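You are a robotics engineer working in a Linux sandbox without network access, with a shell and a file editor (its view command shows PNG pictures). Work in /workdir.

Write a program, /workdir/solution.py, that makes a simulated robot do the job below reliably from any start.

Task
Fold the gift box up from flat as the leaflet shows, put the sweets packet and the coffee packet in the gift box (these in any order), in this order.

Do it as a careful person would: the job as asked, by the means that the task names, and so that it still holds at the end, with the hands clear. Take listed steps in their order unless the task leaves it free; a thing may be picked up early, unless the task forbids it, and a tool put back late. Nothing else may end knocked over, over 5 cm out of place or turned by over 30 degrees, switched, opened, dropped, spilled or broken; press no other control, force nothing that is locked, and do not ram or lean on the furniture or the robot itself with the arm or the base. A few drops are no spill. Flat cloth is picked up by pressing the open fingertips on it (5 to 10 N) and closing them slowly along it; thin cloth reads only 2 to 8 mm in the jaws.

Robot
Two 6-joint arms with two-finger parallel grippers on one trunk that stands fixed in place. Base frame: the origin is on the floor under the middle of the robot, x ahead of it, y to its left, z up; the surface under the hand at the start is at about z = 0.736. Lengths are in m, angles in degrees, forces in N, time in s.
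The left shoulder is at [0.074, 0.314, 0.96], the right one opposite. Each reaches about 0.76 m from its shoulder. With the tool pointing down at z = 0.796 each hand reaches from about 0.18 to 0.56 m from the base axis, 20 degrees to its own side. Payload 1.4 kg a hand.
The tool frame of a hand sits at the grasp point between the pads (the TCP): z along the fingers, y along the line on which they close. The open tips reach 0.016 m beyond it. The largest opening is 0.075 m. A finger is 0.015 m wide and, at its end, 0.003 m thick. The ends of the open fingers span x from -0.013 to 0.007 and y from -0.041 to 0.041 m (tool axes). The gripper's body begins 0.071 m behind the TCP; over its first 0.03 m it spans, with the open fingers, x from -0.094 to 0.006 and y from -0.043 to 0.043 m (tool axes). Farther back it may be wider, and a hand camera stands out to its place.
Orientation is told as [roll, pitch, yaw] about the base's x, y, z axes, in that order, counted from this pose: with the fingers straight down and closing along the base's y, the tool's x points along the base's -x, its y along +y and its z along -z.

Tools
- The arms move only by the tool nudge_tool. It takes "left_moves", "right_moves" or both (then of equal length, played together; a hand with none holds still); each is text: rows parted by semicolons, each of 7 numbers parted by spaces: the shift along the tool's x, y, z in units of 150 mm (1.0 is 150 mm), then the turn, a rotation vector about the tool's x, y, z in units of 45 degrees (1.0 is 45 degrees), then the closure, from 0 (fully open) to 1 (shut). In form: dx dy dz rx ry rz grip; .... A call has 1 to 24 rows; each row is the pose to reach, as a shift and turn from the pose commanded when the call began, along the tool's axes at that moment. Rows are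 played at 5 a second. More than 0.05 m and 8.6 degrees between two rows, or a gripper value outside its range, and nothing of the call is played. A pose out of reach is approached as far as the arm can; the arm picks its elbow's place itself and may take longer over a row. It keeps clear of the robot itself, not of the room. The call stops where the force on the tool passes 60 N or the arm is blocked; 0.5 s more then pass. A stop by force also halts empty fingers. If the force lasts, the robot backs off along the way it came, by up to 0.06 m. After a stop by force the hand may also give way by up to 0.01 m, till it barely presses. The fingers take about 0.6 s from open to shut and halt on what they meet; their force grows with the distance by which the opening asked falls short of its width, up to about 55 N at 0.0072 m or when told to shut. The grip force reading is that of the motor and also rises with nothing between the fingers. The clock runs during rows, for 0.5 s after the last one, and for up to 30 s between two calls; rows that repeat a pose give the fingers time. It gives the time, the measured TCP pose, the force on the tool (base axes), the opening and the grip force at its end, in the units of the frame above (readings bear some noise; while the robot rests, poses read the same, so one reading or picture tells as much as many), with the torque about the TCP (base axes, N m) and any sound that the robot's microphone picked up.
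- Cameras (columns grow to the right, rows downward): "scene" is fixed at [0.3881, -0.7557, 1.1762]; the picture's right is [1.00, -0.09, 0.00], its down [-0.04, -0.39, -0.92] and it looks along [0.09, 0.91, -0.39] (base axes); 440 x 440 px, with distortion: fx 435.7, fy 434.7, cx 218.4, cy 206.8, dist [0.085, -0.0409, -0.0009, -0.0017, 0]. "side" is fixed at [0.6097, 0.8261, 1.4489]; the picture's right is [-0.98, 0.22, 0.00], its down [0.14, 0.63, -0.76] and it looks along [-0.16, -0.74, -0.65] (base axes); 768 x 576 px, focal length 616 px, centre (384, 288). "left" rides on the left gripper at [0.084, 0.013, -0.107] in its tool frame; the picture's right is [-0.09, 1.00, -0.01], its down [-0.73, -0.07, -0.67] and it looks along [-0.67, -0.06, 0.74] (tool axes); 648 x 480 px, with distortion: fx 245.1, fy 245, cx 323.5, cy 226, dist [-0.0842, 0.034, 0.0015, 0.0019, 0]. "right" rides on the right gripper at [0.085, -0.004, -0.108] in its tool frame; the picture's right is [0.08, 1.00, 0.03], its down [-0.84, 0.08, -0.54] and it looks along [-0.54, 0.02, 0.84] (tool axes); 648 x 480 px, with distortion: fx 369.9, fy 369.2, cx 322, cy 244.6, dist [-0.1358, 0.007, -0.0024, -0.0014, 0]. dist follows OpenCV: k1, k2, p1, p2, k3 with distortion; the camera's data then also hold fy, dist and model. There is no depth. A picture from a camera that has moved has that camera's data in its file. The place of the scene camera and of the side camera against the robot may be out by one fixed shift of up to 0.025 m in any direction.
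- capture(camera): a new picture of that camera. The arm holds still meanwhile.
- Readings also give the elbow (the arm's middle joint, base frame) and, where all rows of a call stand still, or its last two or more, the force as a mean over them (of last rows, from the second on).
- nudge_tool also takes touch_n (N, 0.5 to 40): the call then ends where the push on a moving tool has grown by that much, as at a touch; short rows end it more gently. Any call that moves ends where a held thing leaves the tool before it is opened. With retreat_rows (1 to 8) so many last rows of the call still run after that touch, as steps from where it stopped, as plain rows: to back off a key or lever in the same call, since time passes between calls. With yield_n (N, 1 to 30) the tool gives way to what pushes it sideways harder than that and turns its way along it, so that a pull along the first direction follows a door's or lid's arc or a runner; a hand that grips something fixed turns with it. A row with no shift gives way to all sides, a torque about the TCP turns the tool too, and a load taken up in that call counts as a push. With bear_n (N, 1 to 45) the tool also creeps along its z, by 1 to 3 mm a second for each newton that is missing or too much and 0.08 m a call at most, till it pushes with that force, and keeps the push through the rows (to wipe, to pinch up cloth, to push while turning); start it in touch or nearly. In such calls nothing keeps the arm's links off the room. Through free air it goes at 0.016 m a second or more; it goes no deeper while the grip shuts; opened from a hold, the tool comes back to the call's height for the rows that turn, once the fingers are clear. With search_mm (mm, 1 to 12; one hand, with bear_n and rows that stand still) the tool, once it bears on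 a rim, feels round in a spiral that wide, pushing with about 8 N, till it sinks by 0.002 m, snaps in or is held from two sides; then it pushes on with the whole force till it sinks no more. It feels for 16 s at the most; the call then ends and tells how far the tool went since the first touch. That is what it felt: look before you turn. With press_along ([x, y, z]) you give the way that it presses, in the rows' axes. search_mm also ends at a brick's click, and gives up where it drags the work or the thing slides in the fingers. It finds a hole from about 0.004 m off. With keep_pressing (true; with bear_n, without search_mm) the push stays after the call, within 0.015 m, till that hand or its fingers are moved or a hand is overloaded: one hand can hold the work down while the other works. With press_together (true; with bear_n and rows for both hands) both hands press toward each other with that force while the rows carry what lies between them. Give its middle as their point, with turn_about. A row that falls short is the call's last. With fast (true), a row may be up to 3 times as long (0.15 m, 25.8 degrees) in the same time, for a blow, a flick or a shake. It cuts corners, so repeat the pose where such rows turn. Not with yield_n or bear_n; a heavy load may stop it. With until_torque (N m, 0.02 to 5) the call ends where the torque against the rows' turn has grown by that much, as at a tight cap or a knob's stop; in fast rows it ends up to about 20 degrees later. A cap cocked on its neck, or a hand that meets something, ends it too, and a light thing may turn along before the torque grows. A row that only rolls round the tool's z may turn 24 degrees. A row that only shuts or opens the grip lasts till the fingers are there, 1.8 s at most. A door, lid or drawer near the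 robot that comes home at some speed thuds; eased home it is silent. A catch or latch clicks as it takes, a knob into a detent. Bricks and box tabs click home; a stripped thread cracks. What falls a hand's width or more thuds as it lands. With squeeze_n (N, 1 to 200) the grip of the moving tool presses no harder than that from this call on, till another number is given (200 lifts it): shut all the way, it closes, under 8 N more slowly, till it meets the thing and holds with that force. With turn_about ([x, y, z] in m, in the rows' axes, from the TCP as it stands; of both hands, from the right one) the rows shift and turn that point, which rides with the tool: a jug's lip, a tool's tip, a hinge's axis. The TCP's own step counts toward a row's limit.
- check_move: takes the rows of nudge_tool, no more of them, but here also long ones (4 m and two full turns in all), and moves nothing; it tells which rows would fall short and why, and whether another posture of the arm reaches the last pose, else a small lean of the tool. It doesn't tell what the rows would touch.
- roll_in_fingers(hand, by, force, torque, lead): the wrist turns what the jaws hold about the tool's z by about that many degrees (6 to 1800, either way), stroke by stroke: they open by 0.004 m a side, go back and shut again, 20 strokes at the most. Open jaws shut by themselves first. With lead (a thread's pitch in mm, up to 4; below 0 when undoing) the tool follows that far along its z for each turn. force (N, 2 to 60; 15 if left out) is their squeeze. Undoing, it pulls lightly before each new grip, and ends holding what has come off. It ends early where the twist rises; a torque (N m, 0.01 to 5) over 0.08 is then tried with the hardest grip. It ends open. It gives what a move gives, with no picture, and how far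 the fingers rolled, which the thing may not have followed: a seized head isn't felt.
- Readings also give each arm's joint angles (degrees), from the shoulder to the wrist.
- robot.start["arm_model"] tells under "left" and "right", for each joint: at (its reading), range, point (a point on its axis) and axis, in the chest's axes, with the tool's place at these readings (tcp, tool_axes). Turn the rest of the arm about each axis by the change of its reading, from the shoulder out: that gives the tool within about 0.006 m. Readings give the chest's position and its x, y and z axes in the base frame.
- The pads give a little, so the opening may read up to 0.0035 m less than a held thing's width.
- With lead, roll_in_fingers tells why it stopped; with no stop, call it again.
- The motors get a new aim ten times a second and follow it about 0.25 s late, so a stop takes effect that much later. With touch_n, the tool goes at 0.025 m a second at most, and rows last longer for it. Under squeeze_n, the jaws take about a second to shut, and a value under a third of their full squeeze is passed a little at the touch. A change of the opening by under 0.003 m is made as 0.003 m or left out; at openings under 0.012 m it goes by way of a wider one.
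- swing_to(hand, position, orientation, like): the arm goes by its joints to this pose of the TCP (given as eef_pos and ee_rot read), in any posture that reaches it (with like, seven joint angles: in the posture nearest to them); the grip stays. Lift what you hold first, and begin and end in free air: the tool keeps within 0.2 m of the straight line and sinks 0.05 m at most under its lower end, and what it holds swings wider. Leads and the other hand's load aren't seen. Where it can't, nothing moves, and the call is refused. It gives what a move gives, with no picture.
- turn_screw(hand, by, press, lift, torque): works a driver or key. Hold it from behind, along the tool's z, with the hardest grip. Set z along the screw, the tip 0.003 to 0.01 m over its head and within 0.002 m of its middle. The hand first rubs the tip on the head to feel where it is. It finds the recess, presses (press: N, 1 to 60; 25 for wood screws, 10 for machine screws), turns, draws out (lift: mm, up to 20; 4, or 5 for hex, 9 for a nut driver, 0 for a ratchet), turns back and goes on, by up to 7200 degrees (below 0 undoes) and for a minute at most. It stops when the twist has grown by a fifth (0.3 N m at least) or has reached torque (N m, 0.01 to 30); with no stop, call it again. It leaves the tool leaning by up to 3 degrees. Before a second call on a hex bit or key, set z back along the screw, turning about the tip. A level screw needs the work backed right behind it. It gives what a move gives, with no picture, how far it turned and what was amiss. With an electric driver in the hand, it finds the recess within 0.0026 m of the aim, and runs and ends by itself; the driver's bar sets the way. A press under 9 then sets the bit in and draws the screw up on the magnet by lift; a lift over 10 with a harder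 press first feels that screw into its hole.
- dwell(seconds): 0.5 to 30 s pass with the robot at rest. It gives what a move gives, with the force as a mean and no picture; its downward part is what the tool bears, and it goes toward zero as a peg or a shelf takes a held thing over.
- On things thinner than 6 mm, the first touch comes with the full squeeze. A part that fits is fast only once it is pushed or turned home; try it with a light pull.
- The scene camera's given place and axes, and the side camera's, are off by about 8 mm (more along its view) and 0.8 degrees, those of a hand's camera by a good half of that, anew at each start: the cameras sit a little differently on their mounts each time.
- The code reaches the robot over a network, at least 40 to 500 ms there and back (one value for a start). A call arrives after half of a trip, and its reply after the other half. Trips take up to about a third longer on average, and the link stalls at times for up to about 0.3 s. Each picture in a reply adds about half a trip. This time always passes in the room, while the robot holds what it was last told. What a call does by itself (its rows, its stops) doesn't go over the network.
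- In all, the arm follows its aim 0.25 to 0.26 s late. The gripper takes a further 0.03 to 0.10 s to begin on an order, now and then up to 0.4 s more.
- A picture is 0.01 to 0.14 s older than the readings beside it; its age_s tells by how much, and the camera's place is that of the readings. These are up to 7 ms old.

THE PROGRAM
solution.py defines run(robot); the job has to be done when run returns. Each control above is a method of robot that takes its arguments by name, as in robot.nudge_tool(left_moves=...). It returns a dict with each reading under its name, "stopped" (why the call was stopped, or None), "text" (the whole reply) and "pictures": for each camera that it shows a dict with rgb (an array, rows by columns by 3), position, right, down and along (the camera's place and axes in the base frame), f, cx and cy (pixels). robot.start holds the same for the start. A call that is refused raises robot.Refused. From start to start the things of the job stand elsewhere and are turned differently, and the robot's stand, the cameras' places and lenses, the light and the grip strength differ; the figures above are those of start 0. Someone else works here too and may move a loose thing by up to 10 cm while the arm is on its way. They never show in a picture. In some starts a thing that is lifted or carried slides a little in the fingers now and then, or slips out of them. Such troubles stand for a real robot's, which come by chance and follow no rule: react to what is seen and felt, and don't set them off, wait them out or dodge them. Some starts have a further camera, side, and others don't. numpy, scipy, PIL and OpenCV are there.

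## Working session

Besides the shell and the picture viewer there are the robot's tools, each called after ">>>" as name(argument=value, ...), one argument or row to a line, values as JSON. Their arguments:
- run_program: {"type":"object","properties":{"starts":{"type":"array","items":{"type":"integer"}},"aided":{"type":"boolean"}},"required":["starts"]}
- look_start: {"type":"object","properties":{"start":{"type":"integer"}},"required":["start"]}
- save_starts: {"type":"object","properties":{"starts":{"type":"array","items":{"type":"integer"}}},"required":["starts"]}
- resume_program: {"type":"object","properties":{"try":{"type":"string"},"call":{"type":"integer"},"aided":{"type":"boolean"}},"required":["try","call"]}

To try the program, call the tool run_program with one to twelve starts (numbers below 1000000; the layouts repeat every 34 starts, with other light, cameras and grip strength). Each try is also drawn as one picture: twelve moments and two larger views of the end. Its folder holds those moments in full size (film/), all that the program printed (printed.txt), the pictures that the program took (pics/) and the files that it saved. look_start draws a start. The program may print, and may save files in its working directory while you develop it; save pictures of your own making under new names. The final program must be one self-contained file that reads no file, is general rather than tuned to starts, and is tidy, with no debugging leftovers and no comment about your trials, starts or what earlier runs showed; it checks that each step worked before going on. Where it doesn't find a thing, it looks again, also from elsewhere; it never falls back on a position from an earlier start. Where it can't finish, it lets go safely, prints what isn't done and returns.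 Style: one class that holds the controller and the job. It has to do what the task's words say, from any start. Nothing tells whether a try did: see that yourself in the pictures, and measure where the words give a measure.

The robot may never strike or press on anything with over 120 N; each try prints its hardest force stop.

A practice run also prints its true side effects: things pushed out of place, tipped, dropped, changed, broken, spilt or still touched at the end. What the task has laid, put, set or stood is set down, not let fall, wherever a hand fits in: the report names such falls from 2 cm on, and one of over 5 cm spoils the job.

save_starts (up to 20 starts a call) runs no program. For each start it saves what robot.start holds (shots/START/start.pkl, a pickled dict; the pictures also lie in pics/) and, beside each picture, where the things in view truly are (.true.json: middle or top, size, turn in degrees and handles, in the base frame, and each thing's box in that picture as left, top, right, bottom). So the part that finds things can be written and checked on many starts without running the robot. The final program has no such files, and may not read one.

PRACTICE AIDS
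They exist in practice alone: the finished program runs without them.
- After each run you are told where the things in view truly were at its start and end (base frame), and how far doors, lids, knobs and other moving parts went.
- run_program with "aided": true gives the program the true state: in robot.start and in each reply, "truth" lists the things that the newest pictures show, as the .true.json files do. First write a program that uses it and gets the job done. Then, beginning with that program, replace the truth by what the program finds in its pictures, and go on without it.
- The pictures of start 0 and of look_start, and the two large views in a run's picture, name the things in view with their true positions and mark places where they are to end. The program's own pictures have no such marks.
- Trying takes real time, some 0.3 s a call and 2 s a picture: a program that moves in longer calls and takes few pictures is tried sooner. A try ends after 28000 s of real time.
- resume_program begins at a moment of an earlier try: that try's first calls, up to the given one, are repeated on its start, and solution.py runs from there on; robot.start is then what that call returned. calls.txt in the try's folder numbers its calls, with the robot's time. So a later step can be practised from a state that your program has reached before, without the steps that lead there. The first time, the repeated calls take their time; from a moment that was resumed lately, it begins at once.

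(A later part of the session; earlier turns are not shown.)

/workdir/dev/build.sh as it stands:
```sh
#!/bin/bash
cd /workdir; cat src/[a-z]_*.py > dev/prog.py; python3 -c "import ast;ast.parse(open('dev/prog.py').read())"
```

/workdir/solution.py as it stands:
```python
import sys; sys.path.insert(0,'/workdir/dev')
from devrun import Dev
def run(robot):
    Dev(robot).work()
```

>>> run_program(
  starts=[152,139,150,142],
  aided=true,
)

```text
start 152: the program ran to its end; ended at 557 s after 321 calls; force stops 0; side effects: none; picture: runs/121_start152/film.png
truly, at the start (base frame, m): gift box middle [0.425, -0.129, 0.738], turned -72.0 degrees; sweets packet middle [0.455, 0.266, 0.752], turned -27.0 degrees; gift box inside top [0.428, -0.128, 0.739], turned -72.0 degrees; coffee packet middle [0.431, -0.465, 0.754], turned 40.0 degrees; gift box right front ear middle [0.378, -0.286, 0.738], turned to 0.0 degrees (shut 90.0, open 0.0); gift box right inner wall middle [0.488, -0.32, 0.738], turned to 0.0 degrees (shut 90.0, open 0.0); gift box left inner wall middle [0.361, 0.062, 0.738], turned to 0.0 degrees (shut 90.0, open 0.0); gift box right wall top middle [0.478, -0.29, 0.738], turned to 0.0 degrees (shut 90.0, open 0.0)
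truly, at the end (base frame, m): gift box middle [0.425, -0.129, 0.738], turned -72.0 degrees; sweets packet middle [0.447, 0.331, 0.752], turned -23.0 degrees; gift box inside top [0.428, -0.128, 0.739], turned -72.0 degrees; coffee packet middle [0.488, -0.499, 0.754], turned 44.0 degrees; gift box right inner wall middle [0.488, -0.32, 0.738], turned to 0.0 degrees (shut 90.0, open 0.0); gift box right wall top middle [0.478, -0.29, 0.738], turned to 0.0 degrees (shut 90.0, open 0.0); gift box right front ear middle [0.378, -0.286, 0.738], turned to 0.0 degrees (shut 90.0, open 0.0); gift box right outer wall middle [0.468, -0.259, 0.738], turned to 0.0 degrees (shut 90.0, open 0.0); gift box right back ear middle [0.557, -0.227, 0.738], turned to 0.0 degrees (shut 90.0, open 0.0); gift box left inner wall middle [0.361, 0.062, 0.738], turned to 0.0 degrees (shut 90.0, open 0.0); gift box left wall top middle [0.371, 0.032, 0.738], turned to 0.0 degrees (shut 90.0, open 0.0); gift box left back ear middle [0.472, 0.029, 0.738], turned to 0.0 degrees (shut 90.0, open 0.0); gift box front wall middle [0.334, -0.159, 0.738], turned to 0.0 degrees (shut 90.0, open 0.0); gift box left outer wall middle [0.381, 0.002, 0.738], turned to 0.0 degrees (shut 90.0, open 0.0); gift box back wall middle [0.515, -0.099, 0.738], turned to 0.0 degrees (shut 90.0, open 0.0); gift box left front ear middle [0.293, -0.031, 0.738], turned to 0.0 degrees (shut 90.0, open 0.0)
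truly, parts that move: gift box right front ear turns from 90 (shut) to 0 (open) degrees: 0 at the start, 0 to 0 on the way, 0 at the end; gift box right inner wall turns from 90 (shut) to 0 (open) degrees: 0 at the start, 0 to 0 on the way, 0 at the end; gift box left inner wall turns from 90 (shut) to 0 (open) degrees: 0 at the start, 0 to 0 on the way, 0 at the end; gift box right wall top turns from 90 (shut) to 0 (open) degrees: 0 at the start, 0 to 0 on the way, 0 at the end; gift box left wall top turns from 90 (shut) to 0 (open) degrees: 0 at the start, 0 to 0 on the way, 0 at the end; gift box left outer wall turns from 90 (shut) to 0 (open) degrees: 0 at the start, 0 to 0 on the way, 0 at the end; gift box left front ear turns from 90 (shut) to 0 (open) degrees: 0 at the start, 0 to 0 on the way, 0 at the end; gift box front wall turns from 90 (shut) to 0 (open) degrees: 0 at the start, 0 to 0 on the way, 0 at the end

start 139: the program ran to its end; ended at 646 s after 497 calls; force stops 0; side effects: none; picture: runs/121_start139/film.png
truly, at the start (base frame, m): gift box middle [0.464, 0.124, 0.74], turned -50.0 degrees; sweets packet middle [0.427, 0.441, 0.753], turned 149.0 degrees; gift box inside top [0.467, 0.127, 0.741], turned -50.0 degrees; coffee packet middle [0.51, -0.266, 0.756], turned 34.0 degrees; gift box left wall top middle [0.354, 0.254, 0.74], turned to 0.0 degrees (shut 90.0, open 0.0); gift box left outer wall middle [0.375, 0.229, 0.74], turned to 0.0 degrees (shut 90.0, open 0.0); gift box left inner wall middle [0.334, 0.278, 0.74], turned to 0.0 degrees (shut 90.0, open 0.0); gift box left front ear middle [0.305, 0.166, 0.74], turned to 0.0 degrees (shut 90.0, open 0.0); gift box left back ear middle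 [0.449, 0.288, 0.74], turned to 0.0 degrees (shut 90.0, open 0.0); gift box front wall middle [0.39, 0.062, 0.74], turned to 0.0 degrees (shut 90.0, open 0.0); gift box back wall middle [0.537, 0.186, 0.74], turned to 0.0 degrees (shut 90.0, open 0.0); gift box right outer wall middle [0.552, 0.019, 0.74], turned to 0.0 degrees (shut 90.0, open 0.0); gift box right front ear middle [0.478, -0.04, 0.74], turned to 0.0 degrees (shut 90.0, open 0.0); gift box right back ear middle [0.623, 0.082, 0.74], turned to 0.0 degrees (shut 90.0, open 0.0); gift box right wall top middle [0.573, -0.006, 0.74], turned to 0.0 degrees (shut 90.0, open 0.0); gift box right inner wall middle [0.594, -0.03, 0.74], turned to 0.0 degrees (shut 90.0, open 0.0)
truly, at the end (base frame, m): gift box middle [0.464, 0.124, 0.74], turned -50.0 degrees; sweets packet middle [0.43, 0.443, 0.753], turned 148.0 degrees; gift box inside top [0.467, 0.127, 0.741], turned -50.0 degrees; coffee packet middle [0.511, -0.274, 0.756], turned 35.0 degrees; gift box left back ear middle [0.449, 0.288, 0.74], turned to 0.0 degrees (shut 90.0, open 0.0); gift box left inner wall middle [0.334, 0.278, 0.74], turned to 0.0 degrees (shut 90.0, open 0.0); gift box left wall top middle [0.354, 0.254, 0.74], turned to 0.0 degrees (shut 90.0, open 0.0); gift box left outer wall middle [0.375, 0.229, 0.74], turned to 0.0 degrees (shut 90.0, open 0.0); gift box right front ear middle [0.478, -0.04, 0.74], turned to 0.0 degrees (shut 90.0, open 0.0); gift box left front ear middle [0.305, 0.166, 0.74], turned to 0.0 degrees (shut 90.0, open 0.0); gift box back wall middle [0.537, 0.186, 0.74], turned to 0.0 degrees (shut 90.0, open 0.0); gift box right inner wall middle [0.594, -0.03, 0.74], turned to 0.0 degrees (shut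 90.0, open 0.0); gift box right wall top middle [0.573, -0.006, 0.74], turned to 0.0 degrees (shut 90.0, open 0.0); gift box right outer wall middle [0.552, 0.019, 0.74], turned to 0.0 degrees (shut 90.0, open 0.0); gift box front wall middle [0.39, 0.062, 0.74], turned to 0.0 degrees (shut 90.0, open 0.0); gift box right back ear middle [0.623, 0.082, 0.74], turned to 0.0 degrees (shut 90.0, open 0.0)
truly, parts that move: gift box left wall top turns from 90 (shut) to 0 (open) degrees: 0 at the start, 0 to 0 on the way, 0 at the end; gift box left outer wall turns from 90 (shut) to 0 (open) degrees: 0 at the start, 0 to 0 on the way, 0 at the end; gift box left inner wall turns from 90 (shut) to 0 (open) degrees: 0 at the start, 0 to 0 on the way, 0 at the end; gift box left front ear turns from 90 (shut) to 0 (open) degrees: 0 at the start, 0 to 0 on the way, 0 at the end; gift box left back ear turns from 90 (shut) to 0 (open) degrees: 0 at the start, 0 to 0 on the way, 0 at the end; gift box front wall turns from 90 (shut) to 0 (open) degrees: 0 at the start, 0 to 0 on the way, 0 at the end; gift box back wall turns from 90 (shut) to 0 (open) degrees: 0 at the start, 0 to 0 on the way, 0 at the end; gift box right outer wall turns from 90 (shut) to 0 (open) degrees: 0 at the start, 0 to 0 on the way, 0 at the end

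start 150: the program ran to its end; ended at 742 s after 506 calls; force stops 0; side effects: none; picture: runs/121_start150/film.png
truly, at the start (base frame, m): gift box middle [0.437, 0.045, 0.75], turned -106.0 degrees; sweets packet middle [0.256, 0.36, 0.763], turned -143.0 degrees; gift box inside top [0.441, 0.044, 0.752], turned -106.0 degrees; coffee packet middle [0.495, -0.343, 0.766], turned -29.0 degrees; gift box left front ear middle [0.383, 0.201, 0.75], turned to 0.0 degrees (shut 90.0, open 0.0); gift box left outer wall middle [0.474, 0.178, 0.75], turned to 0.0 degrees (shut 90.0, open 0.0); gift box front wall middle [0.345, 0.071, 0.75], turned to 0.0 degrees (shut 90.0, open 0.0); gift box left wall top middle [0.483, 0.209, 0.75], turned to 0.0 degrees (shut 90.0, open 0.0); gift box left inner wall middle [0.492, 0.24, 0.75], turned to 0.0 degrees (shut 90.0, open 0.0); gift box left back ear middle [0.564, 0.15, 0.75], turned to 0.0 degrees (shut 90.0, open 0.0); gift box right front ear middle [0.31, -0.059, 0.75], turned to 0.0 degrees (shut 90.0, open 0.0); gift box back wall middle [0.529, 0.02, 0.75], turned to 0.0 degrees (shut 90.0, open 0.0); gift box right inner wall middle [0.383, -0.149, 0.75], turned to 0.0 degrees (shut 90.0, open 0.0); gift box right outer wall middle [0.4, -0.087, 0.75], turned to 0.0 degrees (shut 90.0, open 0.0); gift box right wall top middle [0.391, -0.118, 0.75], turned to 0.0 degrees (shut 90.0, open 0.0); gift box right back ear middle [0.492, -0.11, 0.75], turned to 0.0 degrees (shut 90.0, open 0.0)
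truly, at the end (base frame, m): gift box middle [0.437, 0.045, 0.75], turned -106.0 degrees; sweets packet middle [0.261, 0.364, 0.763], turned -145.0 degrees; gift box inside top [0.441, 0.044, 0.752], turned -106.0 degrees; coffee packet middle [0.486, -0.34, 0.766], turned -28.0 degrees; gift box left inner wall middle [0.492, 0.24, 0.75], turned to 0.0 degrees (shut 90.0, open 0.0); gift box left front ear middle [0.383, 0.201, 0.75], turned to 0.0 degrees (shut 90.0, open 0.0); gift box left wall top middle [0.483, 0.209, 0.75], turned to 0.0 degrees (shut 90.0, open 0.0); gift box right inner wall middle [0.383, -0.149, 0.75], turned to 0.0 degrees (shut 90.0, open 0.0); gift box right back ear middle [0.492, -0.11, 0.75], turned to 0.0 degrees (shut 90.0, open 0.0); gift box left outer wall middle [0.474, 0.178, 0.75], turned to 0.0 degrees (shut 90.0, open 0.0); gift box right wall top middle [0.391, -0.118, 0.75], turned to 0.0 degrees (shut 90.0, open 0.0); gift box right outer wall middle [0.4, -0.087, 0.75], turned to 0.0 degrees (shut 90.0, open 0.0); gift box left back ear middle [0.564, 0.15, 0.75], turned to 0.0 degrees (shut 90.0, open 0.0); gift box front wall middle [0.345, 0.071, 0.75], turned to 0.0 degrees (shut 90.0, open 0.0); gift box right front ear middle [0.31, -0.059, 0.75], turned to 0.0 degrees (shut 90.0, open 0.0); gift box back wall middle [0.529, 0.02, 0.75], turned to 0.0 degrees (shut 90.0, open 0.0)
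truly, parts that move: gift box left front ear turns from 90 (shut) to 0 (open) degrees: 0 at the start, 0 to 0 on the way, 0 at the end; gift box left outer wall turns from 90 (shut) to 0 (open) degrees: 0 at the start, 0 to 0 on the way, 0 at the end; gift box front wall turns from 90 (shut) to 0 (open) degrees: 0 at the start, 0 to 0 on the way, 0 at the end; gift box left wall top turns from 90 (shut) to 0 (open) degrees: 0 at the start, 0 to 0 on the way, 0 at the end; gift box left inner wall turns from 90 (shut) to 0 (open) degrees: 0 at the start, 0 to 0 on the way, 0 at the end; gift box left back ear turns from 90 (shut) to 0 (open) degrees: 0 at the start, 0 to 0 on the way, 0 at the end; gift box right front ear turns from 90 (shut) to 0 (open) degrees: 0 at the start, 0 to 0 on the way, 0 at the end; gift box back wall turns from 90 (shut) to 0 (open) degrees: 0 at the start, 0 to 0 on the way, 0 at the end

start 142: the program ran to its end; ended at 845 s after 610 calls; force stops 0; side effects: none; picture: runs/121_start142/film.png
truly, at the start (base frame, m): gift box middle [0.445, 0.06, 0.733], turned -61.0 degrees; sweets packet middle [0.553, 0.42, 0.747], turned 114.0 degrees; gift box inside top [0.449, 0.062, 0.735], turned -61.0 degrees; coffee packet middle [0.625, -0.343, 0.748], turned -43.0 degrees; gift box left wall top middle [0.362, 0.209, 0.733], turned to 0.0 degrees (shut 90.0, open 0.0); gift box left inner wall middle [0.347, 0.237, 0.733], turned to 0.0 degrees (shut 90.0, open 0.0); gift box left outer wall middle [0.378, 0.181, 0.733], turned to 0.0 degrees (shut 90.0, open 0.0); gift box left front ear middle [0.297, 0.132, 0.733], turned to 0.0 degrees (shut 90.0, open 0.0); gift box left back ear middle [0.462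, 0.224, 0.733], turned to 0.0 degrees (shut 90.0, open 0.0); gift box front wall middle [0.362, 0.014, 0.733], turned to 0.0 degrees (shut 90.0, open 0.0); gift box back wall middle [0.529, 0.107, 0.733], turned to 0.0 degrees (shut 90.0, open 0.0); gift box right outer wall middle [0.512, -0.06, 0.733], turned to 0.0 degrees (shut 90.0, open 0.0); gift box right front ear middle [0.429, -0.103, 0.733], turned to 0.0 degrees (shut 90.0, open 0.0); gift box right back ear middle [0.593, -0.011, 0.733], turned to 0.0 degrees (shut 90.0, open 0.0); gift box right wall top middle [0.528, -0.088, 0.733], turned to 0.0 degrees (shut 90.0, open 0.0); leaflet middle [0.737, 0.145, 0.864], turned -78.0 degrees
truly, at the end (base frame, m): gift box middle [0.445, 0.06, 0.733], turned -61.0 degrees; sweets packet middle [0.477, 0.425, 0.747], turned 122.0 degrees; gift box inside top [0.449, 0.062, 0.735], turned -61.0 degrees; coffee packet middle [0.606, -0.319, 0.748], turned -44.0 degrees; gift box left inner wall middle [0.347, 0.237, 0.733], turned to 0.0 degrees (shut 90.0, open 0.0); gift box left back ear middle [0.462, 0.224, 0.733], turned to 0.0 degrees (shut 90.0, open 0.0); gift box left wall top middle [0.362, 0.209, 0.733], turned to 0.0 degrees (shut 90.0, open 0.0); gift box left outer wall middle [0.378, 0.181, 0.733], turned to 0.0 degrees (shut 90.0, open 0.0); gift box right inner wall middle [0.544, -0.116, 0.733], turned to 0.0 degrees (shut 90.0, open 0.0); gift box right wall top middle [0.528, -0.088, 0.733], turned to 0.0 degrees (shut 90.0, open 0.0); gift box left front ear middle [0.297, 0.132, 0.733], turned to 0.0 degrees (shut 90.0, open 0.0); gift box right outer wall middle [0.512, -0.06, 0.733], turned to 0.0 degrees (shut 90.0, open 0.0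); gift box right front ear middle [0.429, -0.103, 0.733], turned to 0.0 degrees (shut 90.0, open 0.0); gift box back wall middle [0.529, 0.107, 0.733], turned to 0.0 degrees (shut 90.0, open 0.0); gift box right back ear middle [0.593, -0.011, 0.733], turned to 0.0 degrees (shut 90.0, open 0.0); gift box front wall middle [0.362, 0.014, 0.733], turned to 0.0 degrees (shut 90.0, open 0.0)
truly, parts that move: gift box left wall top turns from 90 (shut) to 0 (open) degrees: 0 at the start, 0 to 0 on the way, 0 at the end; gift box left inner wall turns from 90 (shut) to 0 (open) degrees: 0 at the start, 0 to 0 on the way, 0 at the end; gift box left outer wall turns from 90 (shut) to 0 (open) degrees: 0 at the start, 0 to 0 on the way, 0 at the end; gift box left front ear turns from 90 (shut) to 0 (open) degrees: 0 at the start, 0 to 0 on the way, 0 at the end; gift box left back ear turns from 90 (shut) to 0 (open) degrees: 0 at the start, 0 to 0 on the way, 0 at the end; gift box front wall turns from 90 (shut) to 0 (open) degrees: 0 at the start, 0 to 0 on the way, 0 at the end; gift box back wall turns from 90 (shut) to 0 (open) degrees: 0 at the start, 0 to 0 on the way, 0 at the end; gift box right outer wall turns from 90 (shut) to 0 (open) degrees: 0 at the start, 0 to 0 on the way, 0 at the end
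```

```bash
cd /workdir; for r in $(ls -d runs/* | tail -4); do echo $r; grep -E "LIFT|STRIDES|!!" $r/log.txt | cut -c1-170 | sed 's/ W \[.*//'; done
```

```text
runs/121_start139
STRIDES 85 52.5 49.5 55.2 52.2 49.2 54.0 51.0
LIFT sweets 0.4@8.5 z74 t2 g7.8
STRIDES 68 52.8 51.9 48.9 53.7 48.9 54.0 51.0
LIFT sweets 0.7@7.3 z73 t1 g7.8
STRIDES 78 52.8 49.5 54.6 51.6 48.9@0.9 53.7 50.7
LIFT sweets 0.4@4.7 z72 t1 g4.5
STRIDES 27 52.8 49.8 52.8 51.9 48.6@0.6 53.1 50.1
LIFT coffee 0.7@11.5 z73 t1 g10.7
STRIDES 49 54.9 51.0 54.9 51.9 48.9 53.7 50.7
LIFT coffee 0.4@4.4 z73 t1 g3.7
STRIDES 55 48.6 53.7 49.8 53.7 49.8 53.7 50.7
LIFT coffee 0.4@4.4 z70 t2 g4.1
runs/121_start142
STRIDES 21 55.0 51.7 56.7 53.8 51.0@2.0 55.9 52.9
LIFT sweets 0.5@3.5 z56 t4 g2.6
STRIDES 29 56.1 52.1 56.1 53.1 50.5@2.9 55.6 52.6
LIFT sweets 0.7@4.6 z55 t3 g3.1
STRIDES 57 56.1 53.2 50.7@2.8 55.7 51.7 55.7 52.6
LIFT sweets 0.6@4.7 z61 t3 g2.8
STRIDES 145 44.0@1.3 49.0 44.9 49.0 44.9 49.0 46.1
LIFT coffee 0.5@3.1 z64 t1 g3.4
STRIDES 84 49.8 45.9 49.8 46.9 44.2@2.8 49.3 45.4
LIFT coffee 0.7@5.3 z59 t1 g4.5
STRIDES 73 47.0 44.4@1.8 49.4 46.3 44.0@3.3 48.9 45.9
LIFT coffee 0.5@4.0 z81 t2 g2.4
runs/121_start150
STRIDES 61 50.8 50.6 50.8 50.8 47.8 52.7 49.7
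LIFT sweets 0.0@7.8 z78 t1 g7.3
STRIDES 58 53.4 50.4 47.6@1.5 52.6 48.6 52.6 49.6
LIFT sweets -0.3@4.2 z77 t1 g4.4
STRIDES 85 53.4 49.4 53.4 50.4 47.6@1.1 52.6 49.6
LIFT sweets -0.3@4.3 z76 t1 g3.5
STRIDES 31 52.9 56.9 53.9 53.9 50.9 55.9 52.9
LIFT coffee 0.6@3.1 z70 t2 g3.0
STRIDES 114 55.9 52.9 50.5@3.7 55.4 51.5 55.4 52.6
LIFT coffee 0.8@8.8 z70 t2 g8.9
STRIDES 23 57.0 53.0 57.0 54.0 50.9@1.4 56.0 53.0
LIFT coffee 0.6@7.6 z69 t2 g7.3
runs/121_start152
STRIDES 14 58.0 55.2 60.2 57.1 54.0@0.7 59.1 56.0
LIFT sweets 0.8@7.1 z73 t1 g6.8
STRIDES 11 58.0 54.9 59.9 57.1 54.3@2.5 59.4 56.3
LIFT sweets the sweets packet has slipped out
STRIDES 20 54.0 59.1 55.2 59.1 55.2 59.1 56.0
LIFT sweets 0.5@6.5 z72 t1 g6.0
STRIDES 53 49.8@1.2 54.9 50.7 54.9 50.7 54.9 51.8
LIFT coffee 0.4@3.9 z67 t1 g3.7
STRIDES 53 56.0 52.1 56.0 52.9 50.1 55.2 52.1
LIFT coffee 0.7@5.9 z67 t2 g6.5
STRIDES 31 55.7 51.8 55.7 52.9 50.1 55.2 52.1
LIFT coffee 0.7@5.7 z68 t2 g5.7
```

```bash
cd /workdir && cat dev/cfg.py && cat dev/final.sh && wc -l src/*.py && ls runs | tail -20
```

```text
NOSIDE=lambda n:False
TRUTH=False
STOP=None
SNAP=()
EXP="gentle"
GO_ON=False
DEC=0
POS='sweets'
#!/bin/bash
# builds the standalone solution.py
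cd /workdir; dev/build.sh; grep -v '^\s*self\.note(' dev/prog.py > solution.py; python3 -c "import ast;ast.parse(open('solution.py').read())"; python3 -m pyflakes solution.py 2>/dev/null; wc -l solution.py; awk 'length>120{print FILENAME":"FNR": "length}' solution.py
  240 src/a_base.py
  282 src/b_arms.py
  331 src/c_sight.py
  301 src/d_setup.py
  354 src/e_fold.py
   81 src/f_job.py
 1589 total
117_start97
117_start99
118_start97
119_start97
120_start137
120_start138
120_start139
120_start142
120_start144
120_start146
120_start147
120_start148
120_start149
120_start150
120_start151
120_start152
121_start139
121_start142
121_start150
121_start152
```

```bash
cd /workdir && cat src/a_base.py src/b_arms.py
```

```text
"""Folds the flat gift box up and puts the sweets packet and the coffee packet into it.

Lengths are in mm, angles in degrees and forces in N. The box frame lies on the table under the
middle of the box's floor: x runs across the box away from the robot, y along it to the left.
A side (of the box, and the hand that works there) is LEFT or RIGHT, a long wall is NEAR or FAR.
"""
import re
from itertools import product
from types import SimpleNamespace

import cv2
import numpy as np
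from scipy.spatial.transform import Rotation

LEFT, RIGHT = SIDES = 1, -1
NEAR, FAR = WALLS = -1, 1
SIDE_NAME = {LEFT: "left", RIGHT: "right"}
WALL_NAME = {NEAR: "near", FAR: "far"}
X, Y, Z = np.eye(3)
RAD = np.pi / 180

# The arms: what each joint yields to a load, and how far it trails its aim by friction.
MOVING_JOINTS = [0, 1, 3, 4, 5, 6]
STIFFNESS = np.array([80, 80, 80, 20, 10, 10]) * 1000 * RAD ** 2
TRAIL_UP = np.array([0.42, 1.0, 0.95, 1.3, 1.22, 1.0])
TRAIL_DOWN = -np.array([0.42, 1.65, 1.05, 1.5, 1.25, 1.1])
LARGEST_LEAD = 165, 32
FOREARM_OFFSET = 60
OPEN, JAW_STRIDE, JAW_STIFFNESS = 75, 3, 7.6
TIP = 16 * Z
TIP_CORNERS = np.array([(5.5, -39.5, 14.5), (5.5, 39.5, 14.5)])
TABLE_HEIGHT = 736

# The blank: where its creases lie, and how far its flaps reach.
CARD = 3
WALL_CREASE, WALL_HEIGHT = 66.5, 58.5
EAR_CREASE = 104.8
END_CREASE, END_HEIGHT, END_TOP = 108.3, 58, 6.7

# Ways to pry a flat wall up, taken in turn after each slip: how far outside its edge the finger lands,
# how far the hand tilts toward that finger, and the effort, from 0 for ordinary card to 1 for stiff, slippery card.
PRIES = (6, 2.2, 0), (9, 1.7, 0.3), (6, 1.5, 1), (9, 0.8, 1), (6, 2.8, 0.6), (8, 1.2, 0.9)

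PACKETS = {"sweets": (95, 50, 30), "coffee": (86, 48, 34)}


def sin(angle):
    return np.sin(angle * RAD)


def cos(angle):
    return np.cos(angle * RAD)


def tan(angle):
    return np.tan(angle * RAD)


def length(vectors):
    return np.linalg.norm(vectors, axis=-1)


def unit(vectors):
    return vectors / (length(vectors)[..., None] + 1e-12)


def rot(vector):
    """The matrix of a turn about a vector, by as many degrees as it is long."""
    return cv2.Rodrigues(np.asarray(vector, float) * RAD)[0]


def rot_vector(turn):
    return Rotation.from_matrix(turn).as_rotvec(degrees=True)


def pose(place, turn=np.eye(3)):
    frame = np.eye(4)
    frame[:3, :3], frame[:3, 3] = turn, place
    return frame


def pose_from_axes(metres, axes):
    left, _, right = np.linalg.svd(np.transpose(axes))
    return pose(np.multiply(metres, 1000), left @ right)


def inverse(frame):
    return pose(-frame[:3, :3].T @ frame[:3, 3], frame[:3, :3].T)


def carry(frame, points):
    return np.asarray(points) @ frame[:3, :3].T + frame[:3, 3]


def hinged(point, vector):
    """The motion of a turn about a line through a point."""
    turn = rot(vector)
    return pose(point - turn @ point, turn)


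def difference(first, second):
    """Shift and turn from one pose to another, in the axes of the first."""
    change = inverse(first) @ second
    return change[:3, 3], rot_vector(change[:3, :3])


def between(first, second, share):
    shift, turn = difference(first, second)
    return first @ pose(shift * share, rot(turn * share))


def slide_twists(axes):
    return np.hstack([axes, np.zeros_like(axes)])


def turn_twists(points, axes):
    return np.hstack([np.cross(points, axes), axes]) * RAD


def wrenches(points, forces):
    """Forces at points, in the form whose product with a twist is the work done along it."""
    return np.hstack([forces, np.cross(points, forces)])


def facing(yaw, pitch=0):
    """A tool orientation: fingers down, then pitched away from the hand's camera."""
    return rot(yaw * Z) @ rot(-pitch * Y) @ np.diag([-1.0, 1, -1])


def across(side, pitch=20):
    """The orientation in which a hand's jaws close across the box, its camera on its own side."""
    return facing(-side * 90, pitch)


def fingertip(finger, opening):
    return TIP + finger * opening / 2 * Y


def key(place, turn, opening=None, force=(0, 0, 0), point=TIP):
    """A way point: a point of the tool at a place, where it pushes with a force."""
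    return SimpleNamespace(pose=pose(place - turn @ point, turn), opening=opening,
                           force=np.array(force, float), point=point)


def changed(original, **changes):
    return SimpleNamespace(**{**vars(original), **changes})


def raised(way_point, height, **changes):
    """A way point moved straight up, without its push."""
    return changed(way_point, pose=pose(height * Z) @ way_point.pose, force=0 * Z, **changes)


def blank_panels():
    """The panels of the flat blank, each with its outline and the crease to its parent."""
    panels = {}

    def add(name, parent, point, axis, outline, mirror):
        corners = cv2.convexHull(np.float32(outline) * np.float32(mirror))[:, 0]
        panels[name] = SimpleNamespace(
            parent=parent, point=point + CARD / 2 * Z, axis=axis,
            corners=np.c_[corners, np.full(len(corners), CARD / 2)],
            creases=panels[parent].creases + [name] if parent else [])

    def strip(start, end, half_width, end_half_width):
        return [(-half_width, start), (half_width, start), (end_half_width, end), (-end_half_width, end)]

    add("floor", None, 0 * Z, Z, strip(-END_CREASE, END_CREASE, WALL_CREASE, WALL_CREASE), (1, 1))
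    for wall in WALLS:
        outline = list(product((WALL_CREASE, WALL_CREASE + WALL_HEIGHT), (-105.5, 105.5)))
        add(("wall", wall), "floor", wall * WALL_CREASE * X, -wall * Y, outline, (wall, 1))
        for side in SIDES:
            outline = [(70, 105), (123, 105), (120.5, 144), (107, 168), (70, 168)]
            add(("ear", wall, side), ("wall", wall), side * EAR_CREASE * Y, side * X, outline, (wall, side))
    for side in SIDES:
        parent, start = "floor", END_CREASE
        for part, size, widths in (("outer", END_HEIGHT, (67.5, 67.5)), ("top", END_TOP, (64, 64)),
                                   ("inner", 57.5, (64, 61.5))):
            add((part, side), parent, side * start * Y, side * X, strip(start, start + size, *widths), (1, side))
            parent, start = (part, side), start + size
    return panels


def rim_points(panels, spacing=7):
    """Points along the rims of all panels, with their directions and whether the card is cut there."""
    rows = []
    for index, (name, panel) in enumerate(panels.items()):
        creases = [other for other in panels.values() if other is panel or other.parent == name]
        for start, end in zip(panel.corners, np.roll(panel.corners, -1, axis=0)):
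            count = int(length(end - start) / spacing)
            cut = all(length(np.cross((start + end) / 2 - crease.point, crease.axis)) > 2 for crease in creases)
            rows += [(start + (end - start) * (i + 0.5) / count, unit(end - start), index, cut)
                     for i in range(count)]
    place, along, panel, cut = map(np.array, zip(*rows))
    return SimpleNamespace(place=place, along=along, panel=panel, cut=cut)


def estimate_layout(panels):
    """Where each estimated quantity lies in the state vector, and how uncertain it is at first."""
    spreads = {"box": [100, 100, 30], "table": [8]}
    spreads.update({name: [0.3] for name, panel in panels.items() if panel.parent})
    for side in SIDES:
        spreads["mount", side] = [3.5, 3.5, 6] + [0.45] * 3
        spreads["offsets", side] = [0.8, 0.8, 1.2, 2.2, 2, 2]
        spreads["play", side] = [0.22, 0.18, 0.22, 0.3, 0.3, 0.3]
    for camera in ("scene", "side"):
        spreads["mount", camera] = [16] * 3 + [0.8] * 3
    ends = np.cumsum([len(spread) for spread in spreads.values()])
    slots = {name: np.arange(end - len(spread), end) for (name, spread), end in zip(spreads.items(), ends)}
    return slots, np.concatenate(list(spreads.values()))


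PANELS = blank_panels()
CREASES = list(PANELS)[1:]
RIM = rim_points(PANELS)
SLOT, FIRST_SPREAD = estimate_layout(PANELS)


def project(view, camera, points):
    """The pixels of points for a camera frame; points out of the lens's field land far outside."""
    x, y, depth = np.moveaxis(carry(inverse(camera), points), -1, 0)
    x, y = x / np.maximum(depth, 1), y / np.maximum(depth, 1)
    k1, k2, p1, p2, k3 = view.distortion
    r2 = x * x + y * y
    gain = 1 + k1 * r2 + k2 * r2 ** 2 + k3 * r2 ** 3
    bent = np.stack([x * gain + 2 * p1 * x * y + p2 * (r2 + 2 * x * x),
                     y * gain + 2 * p2 * x * y + p1 * (r2 + 2 * y * y)], axis=-1)
    in_field = (depth > 10) & (r2 < 3.5) & (1 + 3 * k1 * r2 + 5 * k2 * r2 ** 2 > 0.15)
    return np.where(in_field[..., None], view.centre + view.focal * bent, -1000)


def sample(image, pixels):
    """The values of an image on a two-dimensional array of pixels; zero outside it."""
    return cv2.remap(np.asarray(image, np.float32), pixels.astype(np.float32), None, cv2.INTER_LINEAR)


def disc(radius):
    return cv2.getStructuringElement(cv2.MORPH_ELLIPSE, (2 * int(radius) + 1,) * 2)


class GiftBoxPacker:
    """The controller of both arms, the estimate of what lies where, and the job."""

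    def __init__(self, robot):
        self.robot = robot
        self.reading = robot.start
        self.arms = {side: self.describe_arm(side) for side in SIDES}
        self.fixed_cameras = [name for name in ("scene", "side") if name in robot.start["pictures"]]
        self.state = np.zeros(len(FIRST_SPREAD))
        self.state[SLOT["table"]] = TABLE_HEIGHT
        self.covariance = np.diag(FIRST_SPREAD ** 2)
        self.whites = {}
        self.doubts = {}
        self.views = []
        self.packets = {}
        self.table_edge = None
        self.holder = None
        self.anchor = None
        self.slips = dict.fromkeys(SIDES, 0)
        self.firmness = dict.fromkeys(PACKETS, 3.8)
        self.carried = None
        self.packed = set()
        self.clicks = 0
        self.locked = set()
        for side in SIDES:
            self.take_up_reading(side)

    # ---------------------------------------------------------------- kinematics

    def describe_arm(self, side):
        model = self.robot.start["arm_model"][SIDE_NAME[side]]
        picture = self.robot.start["pictures"][SIDE_NAME[side]]
        chest = np.array(self.robot.start["chest position"])
        angles, limits, points, axes = (np.array(model[name], float)[MOVING_JOINTS]
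                                        for name in ("at", "range", "point", "axis"))
        camera = pose_from_axes(picture["position"], [picture[name] for name in ("right", "down", "along")])
        return SimpleNamespace(angles=angles, limits=limits.T, points=(points + chest) * 1000, axes=unit(axes),
                               tool=pose_from_axes(model["tcp"] + chest, model["tool_axes"]),
                               camera=inverse(self.read_pose(side)) @ camera,
                               bias=np.zeros(6), trail=np.zeros(6), opening=OPEN)

    def skeleton(self, side, joints):
        """The tool pose at these joint angles, and a point and the axis of each joint."""
        arm = self.arms[side]
        frame, points, axes = np.eye(4), [], []
        for point, axis, angle in zip(arm.points, arm.axes, joints - arm.angles):
            points.append(carry(frame, point))
            axes.append(frame[:3, :3] @ axis)
            frame = frame @ hinged(point, axis * angle)
        return frame @ arm.tool, points, axes

    def forward(self, side, joints):
        """The tool pose at these joint angles, and the twist of each joint."""
        tool, points, axes = self.skeleton(side, joints)
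        return tool, turn_twists(points, axes)

    def backward(self, side, goal, joints, margin=3):
        """The joint angles near the given ones that come closest to a pose, and by how much they miss."""
        low, high = self.arms[side].limits + np.outer((1, -1), (1, 1, 4, 1, 1, 1)) * margin
        joints = np.clip(joints, low, high)
        for _ in range(40):
            tool, twists = self.forward(side, joints)
            error = np.r_[goal[:3, 3] - tool[:3, 3], rot_vector(goal[:3, :3] @ tool[:3, :3].T)]
            slope = np.hstack([twists[:, :3] + np.cross(twists[:, 3:], tool[:3, 3]), twists[:, 3:] / RAD])
            damping = 5e-4 * (1 + length(error) ** 1.5) * np.eye(6)
            step = np.linalg.solve(slope @ slope.T + damping, slope @ error)
            slope[(joints <= low) & (step < 0) | (joints >= high) & (step > 0)] = 0
            step = np.linalg.solve(slope @ slope.T + damping, slope @ error)
            if np.abs(step).max() < 0.002:
                break
            joints = np.clip(joints + step * min(1, 23 / np.abs(step).max()), low, high)
        return joints, length(error)

    def posture(self, side, goal):
        """Like backward, from the postures in which the arm works over the table."""
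        options = []
        for wrist in (0, -90, 90):
            options.append(self.backward(side, goal, np.array([-side * 25, 50, 50, 30, 90, wrist])))
            if options[-1][1] < 0.2:
                break
        return min(options, key=lambda option: option[1])

    def reaches(self, side, *way_points):
        return all(self.posture(side, way_point.pose)[1] < 1 for way_point in way_points)

    def leaning(self, side, turn, places, point=TIP):
        """An orientation, leant outward by as little as lets the hand reach all these places."""
        outward = unit((places[0] - self.arms[side].points[0]) * (1, 1, 0))
        for lean in range(0, 61, 6):
            leant = rot(lean * np.cross(outward, Z)) @ turn
            if self.reaches(side, *(key(place + 12 * outward, leant, point=point) for place in places)):
                return leant
        raise RuntimeError(f"the {SIDE_NAME[side]} hand does not reach that far")

    def read(self, side, quantity):
        return np.array(self.reading[f"{SIDE_NAME[side]}_{quantity}"], float)

    def read_pose(self, side):
        turn = Rotation.from_euler("xyz", self.read(side, "ee_rot"), degrees=True).as_matrix()
        return pose(self.read(side, "eef_pos") * 1000, turn @ facing(0))

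    def read_joints(self, side):
        return self.backward(side, self.read_pose(side), self.read(side, "joint angles")[MOVING_JOINTS], 0)[0]

    def width(self, side):
        return float(self.read(side, "width")) * 1000

    def squeeze(self, side):
        return float(self.read(side, "grasp_force"))

    def offsets(self, side):
        """What has to be added to an arm's joint readings to give the true angles."""
        return self.state[SLOT["offsets", side]]

    def tool(self, side):
        """Where the tool truly is."""
        return self.forward(side, self.read_joints(side) + self.offsets(side))[0]

    def aim(self, side, **changes):
        """The way point that a hand was last sent to."""
        arm = self.arms[side]
        last = SimpleNamespace(pose=self.forward(side, arm.goal + self.offsets(side))[0],
                               opening=arm.opening, force=arm.force, point=arm.point)
        return changed(last, **changes)

    def last_order(self, side):
        return self.aim(side, pose=self.forward(side, self.arms[side].motors)[0])

    def lag(self, side):
        return carry(self.aim(side).pose, TIP) - carry(self.tool(side), TIP)

    # ---------------------------------------------------------------- motion

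    def take_up_reading(self, side):
        """Goes on from where an arm is, when it is not known how far its last order was played."""
        arm = self.arms[side]
        arm.goal = self.read_joints(side)
        arm.motors = arm.goal + arm.bias + 0.7 * arm.trail
        arm.push, arm.force, arm.point = np.zeros(6), 0 * Z, TIP

    def plan(self, side, way_points):
        """Motor aims that lead the joints by their friction and by what the wanted push bends them."""
        arm = changed(self.arms[side])
        reached = self.read_joints(side) + arm.push
        arm.trail = np.clip(arm.motors - arm.bias - reached, TRAIL_DOWN, TRAIL_UP)
        orders = [self.last_order(side)]
        for way_point in way_points:
            joints, miss = self.backward(side, way_point.pose, arm.goal + self.offsets(side))
            if miss > 20:
                raise RuntimeError(f"a pose is out of the {SIDE_NAME[side]} arm's reach")
            tool, twists = self.forward(side, joints)
            arm.goal = joints - self.offsets(side)
            arm.opening, arm.force, arm.point = way_point.opening, way_point.force, way_point.point
            arm.push = twists @ wrenches(carry(tool, arm.point), arm.force) / STIFFNESS
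            arm.push /= max(1, *length(difference(tool, self.forward(side, joints + arm.push)[0])) / LARGEST_LEAD)
            travel = arm.goal + arm.push - reached
            moving = np.abs(travel) > 0.08
            arm.trail = np.where(moving, np.where(travel > 0, TRAIL_UP, TRAIL_DOWN), arm.trail)
            reached = reached + travel * moving
            arm.motors = np.clip(arm.goal + arm.push + arm.trail + arm.bias, *(arm.limits + [[0.6], [-0.6]]))
            orders.append(changed(way_point, pose=self.forward(side, arm.motors)[0]))
        return arm, orders

    @staticmethod
    def subdivide(paths, step, turn_step, force_step):
        """Cuts the legs of both hands' paths into equally many short pieces."""
        pieces = {side: [] for side in paths}
        for leg in range(max(map(len, paths.values())) - 1):
            legs = {side: (path + path[-1:] * (leg + 2))[leg:leg + 2] for side, path in paths.items()}
            count = max(np.max(length([*difference(start.pose, end.pose), end.force - start.force])
                               / (step, turn_step, force_step)) for start, end in legs.values())
            for (side, (start, end)), share in product(legs.items(), np.linspace(0, 1, int(count) + 2)[1:]):
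                pieces[side].append(SimpleNamespace(
                    pose=between(start.pose, end.pose, share),
                    **{name: (1 - share) * getattr(start, name) + share * getattr(end, name)
                       for name in ("opening", "force", "point")}))
        return pieces

    def move_both(self, paths, step=25, turn_step=6, force_step=4, hold=0, free=False, **options):
        """Leads the hands through their way points; a free move teaches what the joints fall short by."""
        whole = {side: [self.aim(side)] for side in paths}
        for side, path in paths.items():
            for way_point in path:
                kept = way_point.opening is None
                whole[side].append(changed(way_point, opening=whole[side][-1].opening) if kept else way_point)
        before = {side: self.read_joints(side) for side in paths}
        plans = {side: self.plan(side, pieces)
                 for side, pieces in self.subdivide(whole, step, turn_step, force_step).items()}
        self.arms.update({side: arm for side, (arm, _) in plans.items()})
        self.play({side: orders + orders[-1:] * hold for side, (_, orders) in plans.items()}, options)
        for side in paths if free else ():
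            arm, joints = self.arms[side], self.read_joints(side)
            arm.bias = arm.bias + 0.7 * np.clip(arm.goal - joints, -1.7, 1.7) * (np.abs(joints - before[side]) > 0.3)

    def play(self, orders, options):
        """Sends motor aims to the robot, the first of each hand being the one that it holds now."""
        rows = {side: orders[side][:1] + pieces for side, pieces in self.subdivide(orders, 48, 8.3, np.inf).items()}
        while max(map(len, rows.values())) > 1:
            moves = {f"{SIDE_NAME[side]}_moves": "; ".join(self.row_text(path[0], row) for row in path[1:25])
                     for side, path in rows.items()}
            try:
                self.reading = self.listen(self.robot.nudge_tool(**moves, **options))
                trouble = "would meet" in self.reading["text"] and "the robot is in its own way"
            except self.robot.Refused as refusal:
                trouble = f"a move was refused: {refusal}"
            if trouble:
                for side in rows:
                    self.take_up_reading(side)
                raise RuntimeError(trouble)
            if self.reading["stopped"]:
                self.handle_stop(rows)
                break
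            rows = {side: path[24:] for side, path in rows.items()}

    def handle_stop(self, rows):
        """A stop takes both arms' aims back. If a flap has merely come off a finger, they are sent again."""
        lost_touch = re.search(r"row (\d+).*left the tool", self.reading["stopped"])
        if not lost_touch or self.carried is not None:
            for side in SIDES:
                self.take_up_reading(side)
                self.arms[side].motors = self.arms[side].goal
            raise RuntimeError(self.reading["stopped"])
        rest = {side: [self.last_order(side)] for side in SIDES}
        rest.update({side: path[min(int(lost_touch[1]), len(path) - 1):] for side, path in rows.items()})
        self.play({side: [changed(path[0], pose=self.read_pose(side)), *path] for side, path in rest.items()}, {})

    def listen(self, reply):
        self.clicks += reply["text"].partition("heard:")[2].partition("\n")[0].count("click")
        return reply

    @staticmethod
    def row_text(origin, order):
        shift, turn = difference(origin.pose, order.pose)
        numbers = *(shift / 150), *(turn / 45), np.clip(1 - order.opening / OPEN, 0, 1)
        return " ".join(f"{number:.5f}" for number in numbers)

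    def move(self, side, *way_points, **options):
        self.move_both({side: way_points}, **options)

    def travel(self, goals):
        """Through free air: the fingertips go straight, the wrists turn as their joints allow."""
        paths = {}
        for side, goal in goals.items():
            joints = self.arms[side].goal + self.offsets(side), self.posture(side, goal.pose)[0]
            tips = carry(self.aim(side).pose, TIP), carry(goal.pose, TIP)
            paths[side] = [key(tip, self.forward(side, angles)[0][:3, :3], goal.opening)
                           for tip, angles in zip(np.linspace(*tips, 6)[1:-1], np.linspace(*joints, 6)[1:-1])]
            paths[side].append(goal)
        self.move_both(paths, step=40, turn_step=8, hold=1, squeeze_n=200)

    def grip(self, side, opening, **options):
        """Opens or shuts the jaws, and waits until they have come to rest."""
        for _ in range(8):
            before = self.width(side)
            self.move(side, self.aim(side, opening=opening), hold=2, **options)
            if min(abs(self.width(side) - before), abs(self.width(side) - opening)) < 1.5:
                break

    def creep_jaws(self, side, opening):
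        """Moves the jaws slowly while the arm stands quite still, and tells how hard they then squeeze."""
        self.arms[side].opening = opening
        self.play({side: [self.last_order(side)] * 4}, {"squeeze_n": 1})
        return self.squeeze(side)

    def rise(self, side, height, **changes):
        """Takes the fingertips straight up to a height over the table, if they are lower."""
        missing = self.table() + height - carry(self.aim(side).pose, TIP)[2]
        self.move(side, raised(self.aim(side), max(missing, 0), **changes))

    def synchronise(self, side):
        """Gives an arm in free air an absolute aim, which the later relative moves count from."""
        arm = self.arms[side]
        joints = self.read_joints(side)
        goal = self.forward(side, joints)[0]
        angles = Rotation.from_matrix(goal[:3, :3] @ facing(0)).as_euler("xyz", degrees=True)
        try:
            self.reading = self.listen(self.robot.swing_to(
                hand=SIDE_NAME[side], position=(goal[:3, 3] / 1000).tolist(), orientation=angles.tolist()))
        except self.robot.Refused:
            return
        arm.goal, arm.motors, arm.bias = joints, joints, np.zeros(6)
```

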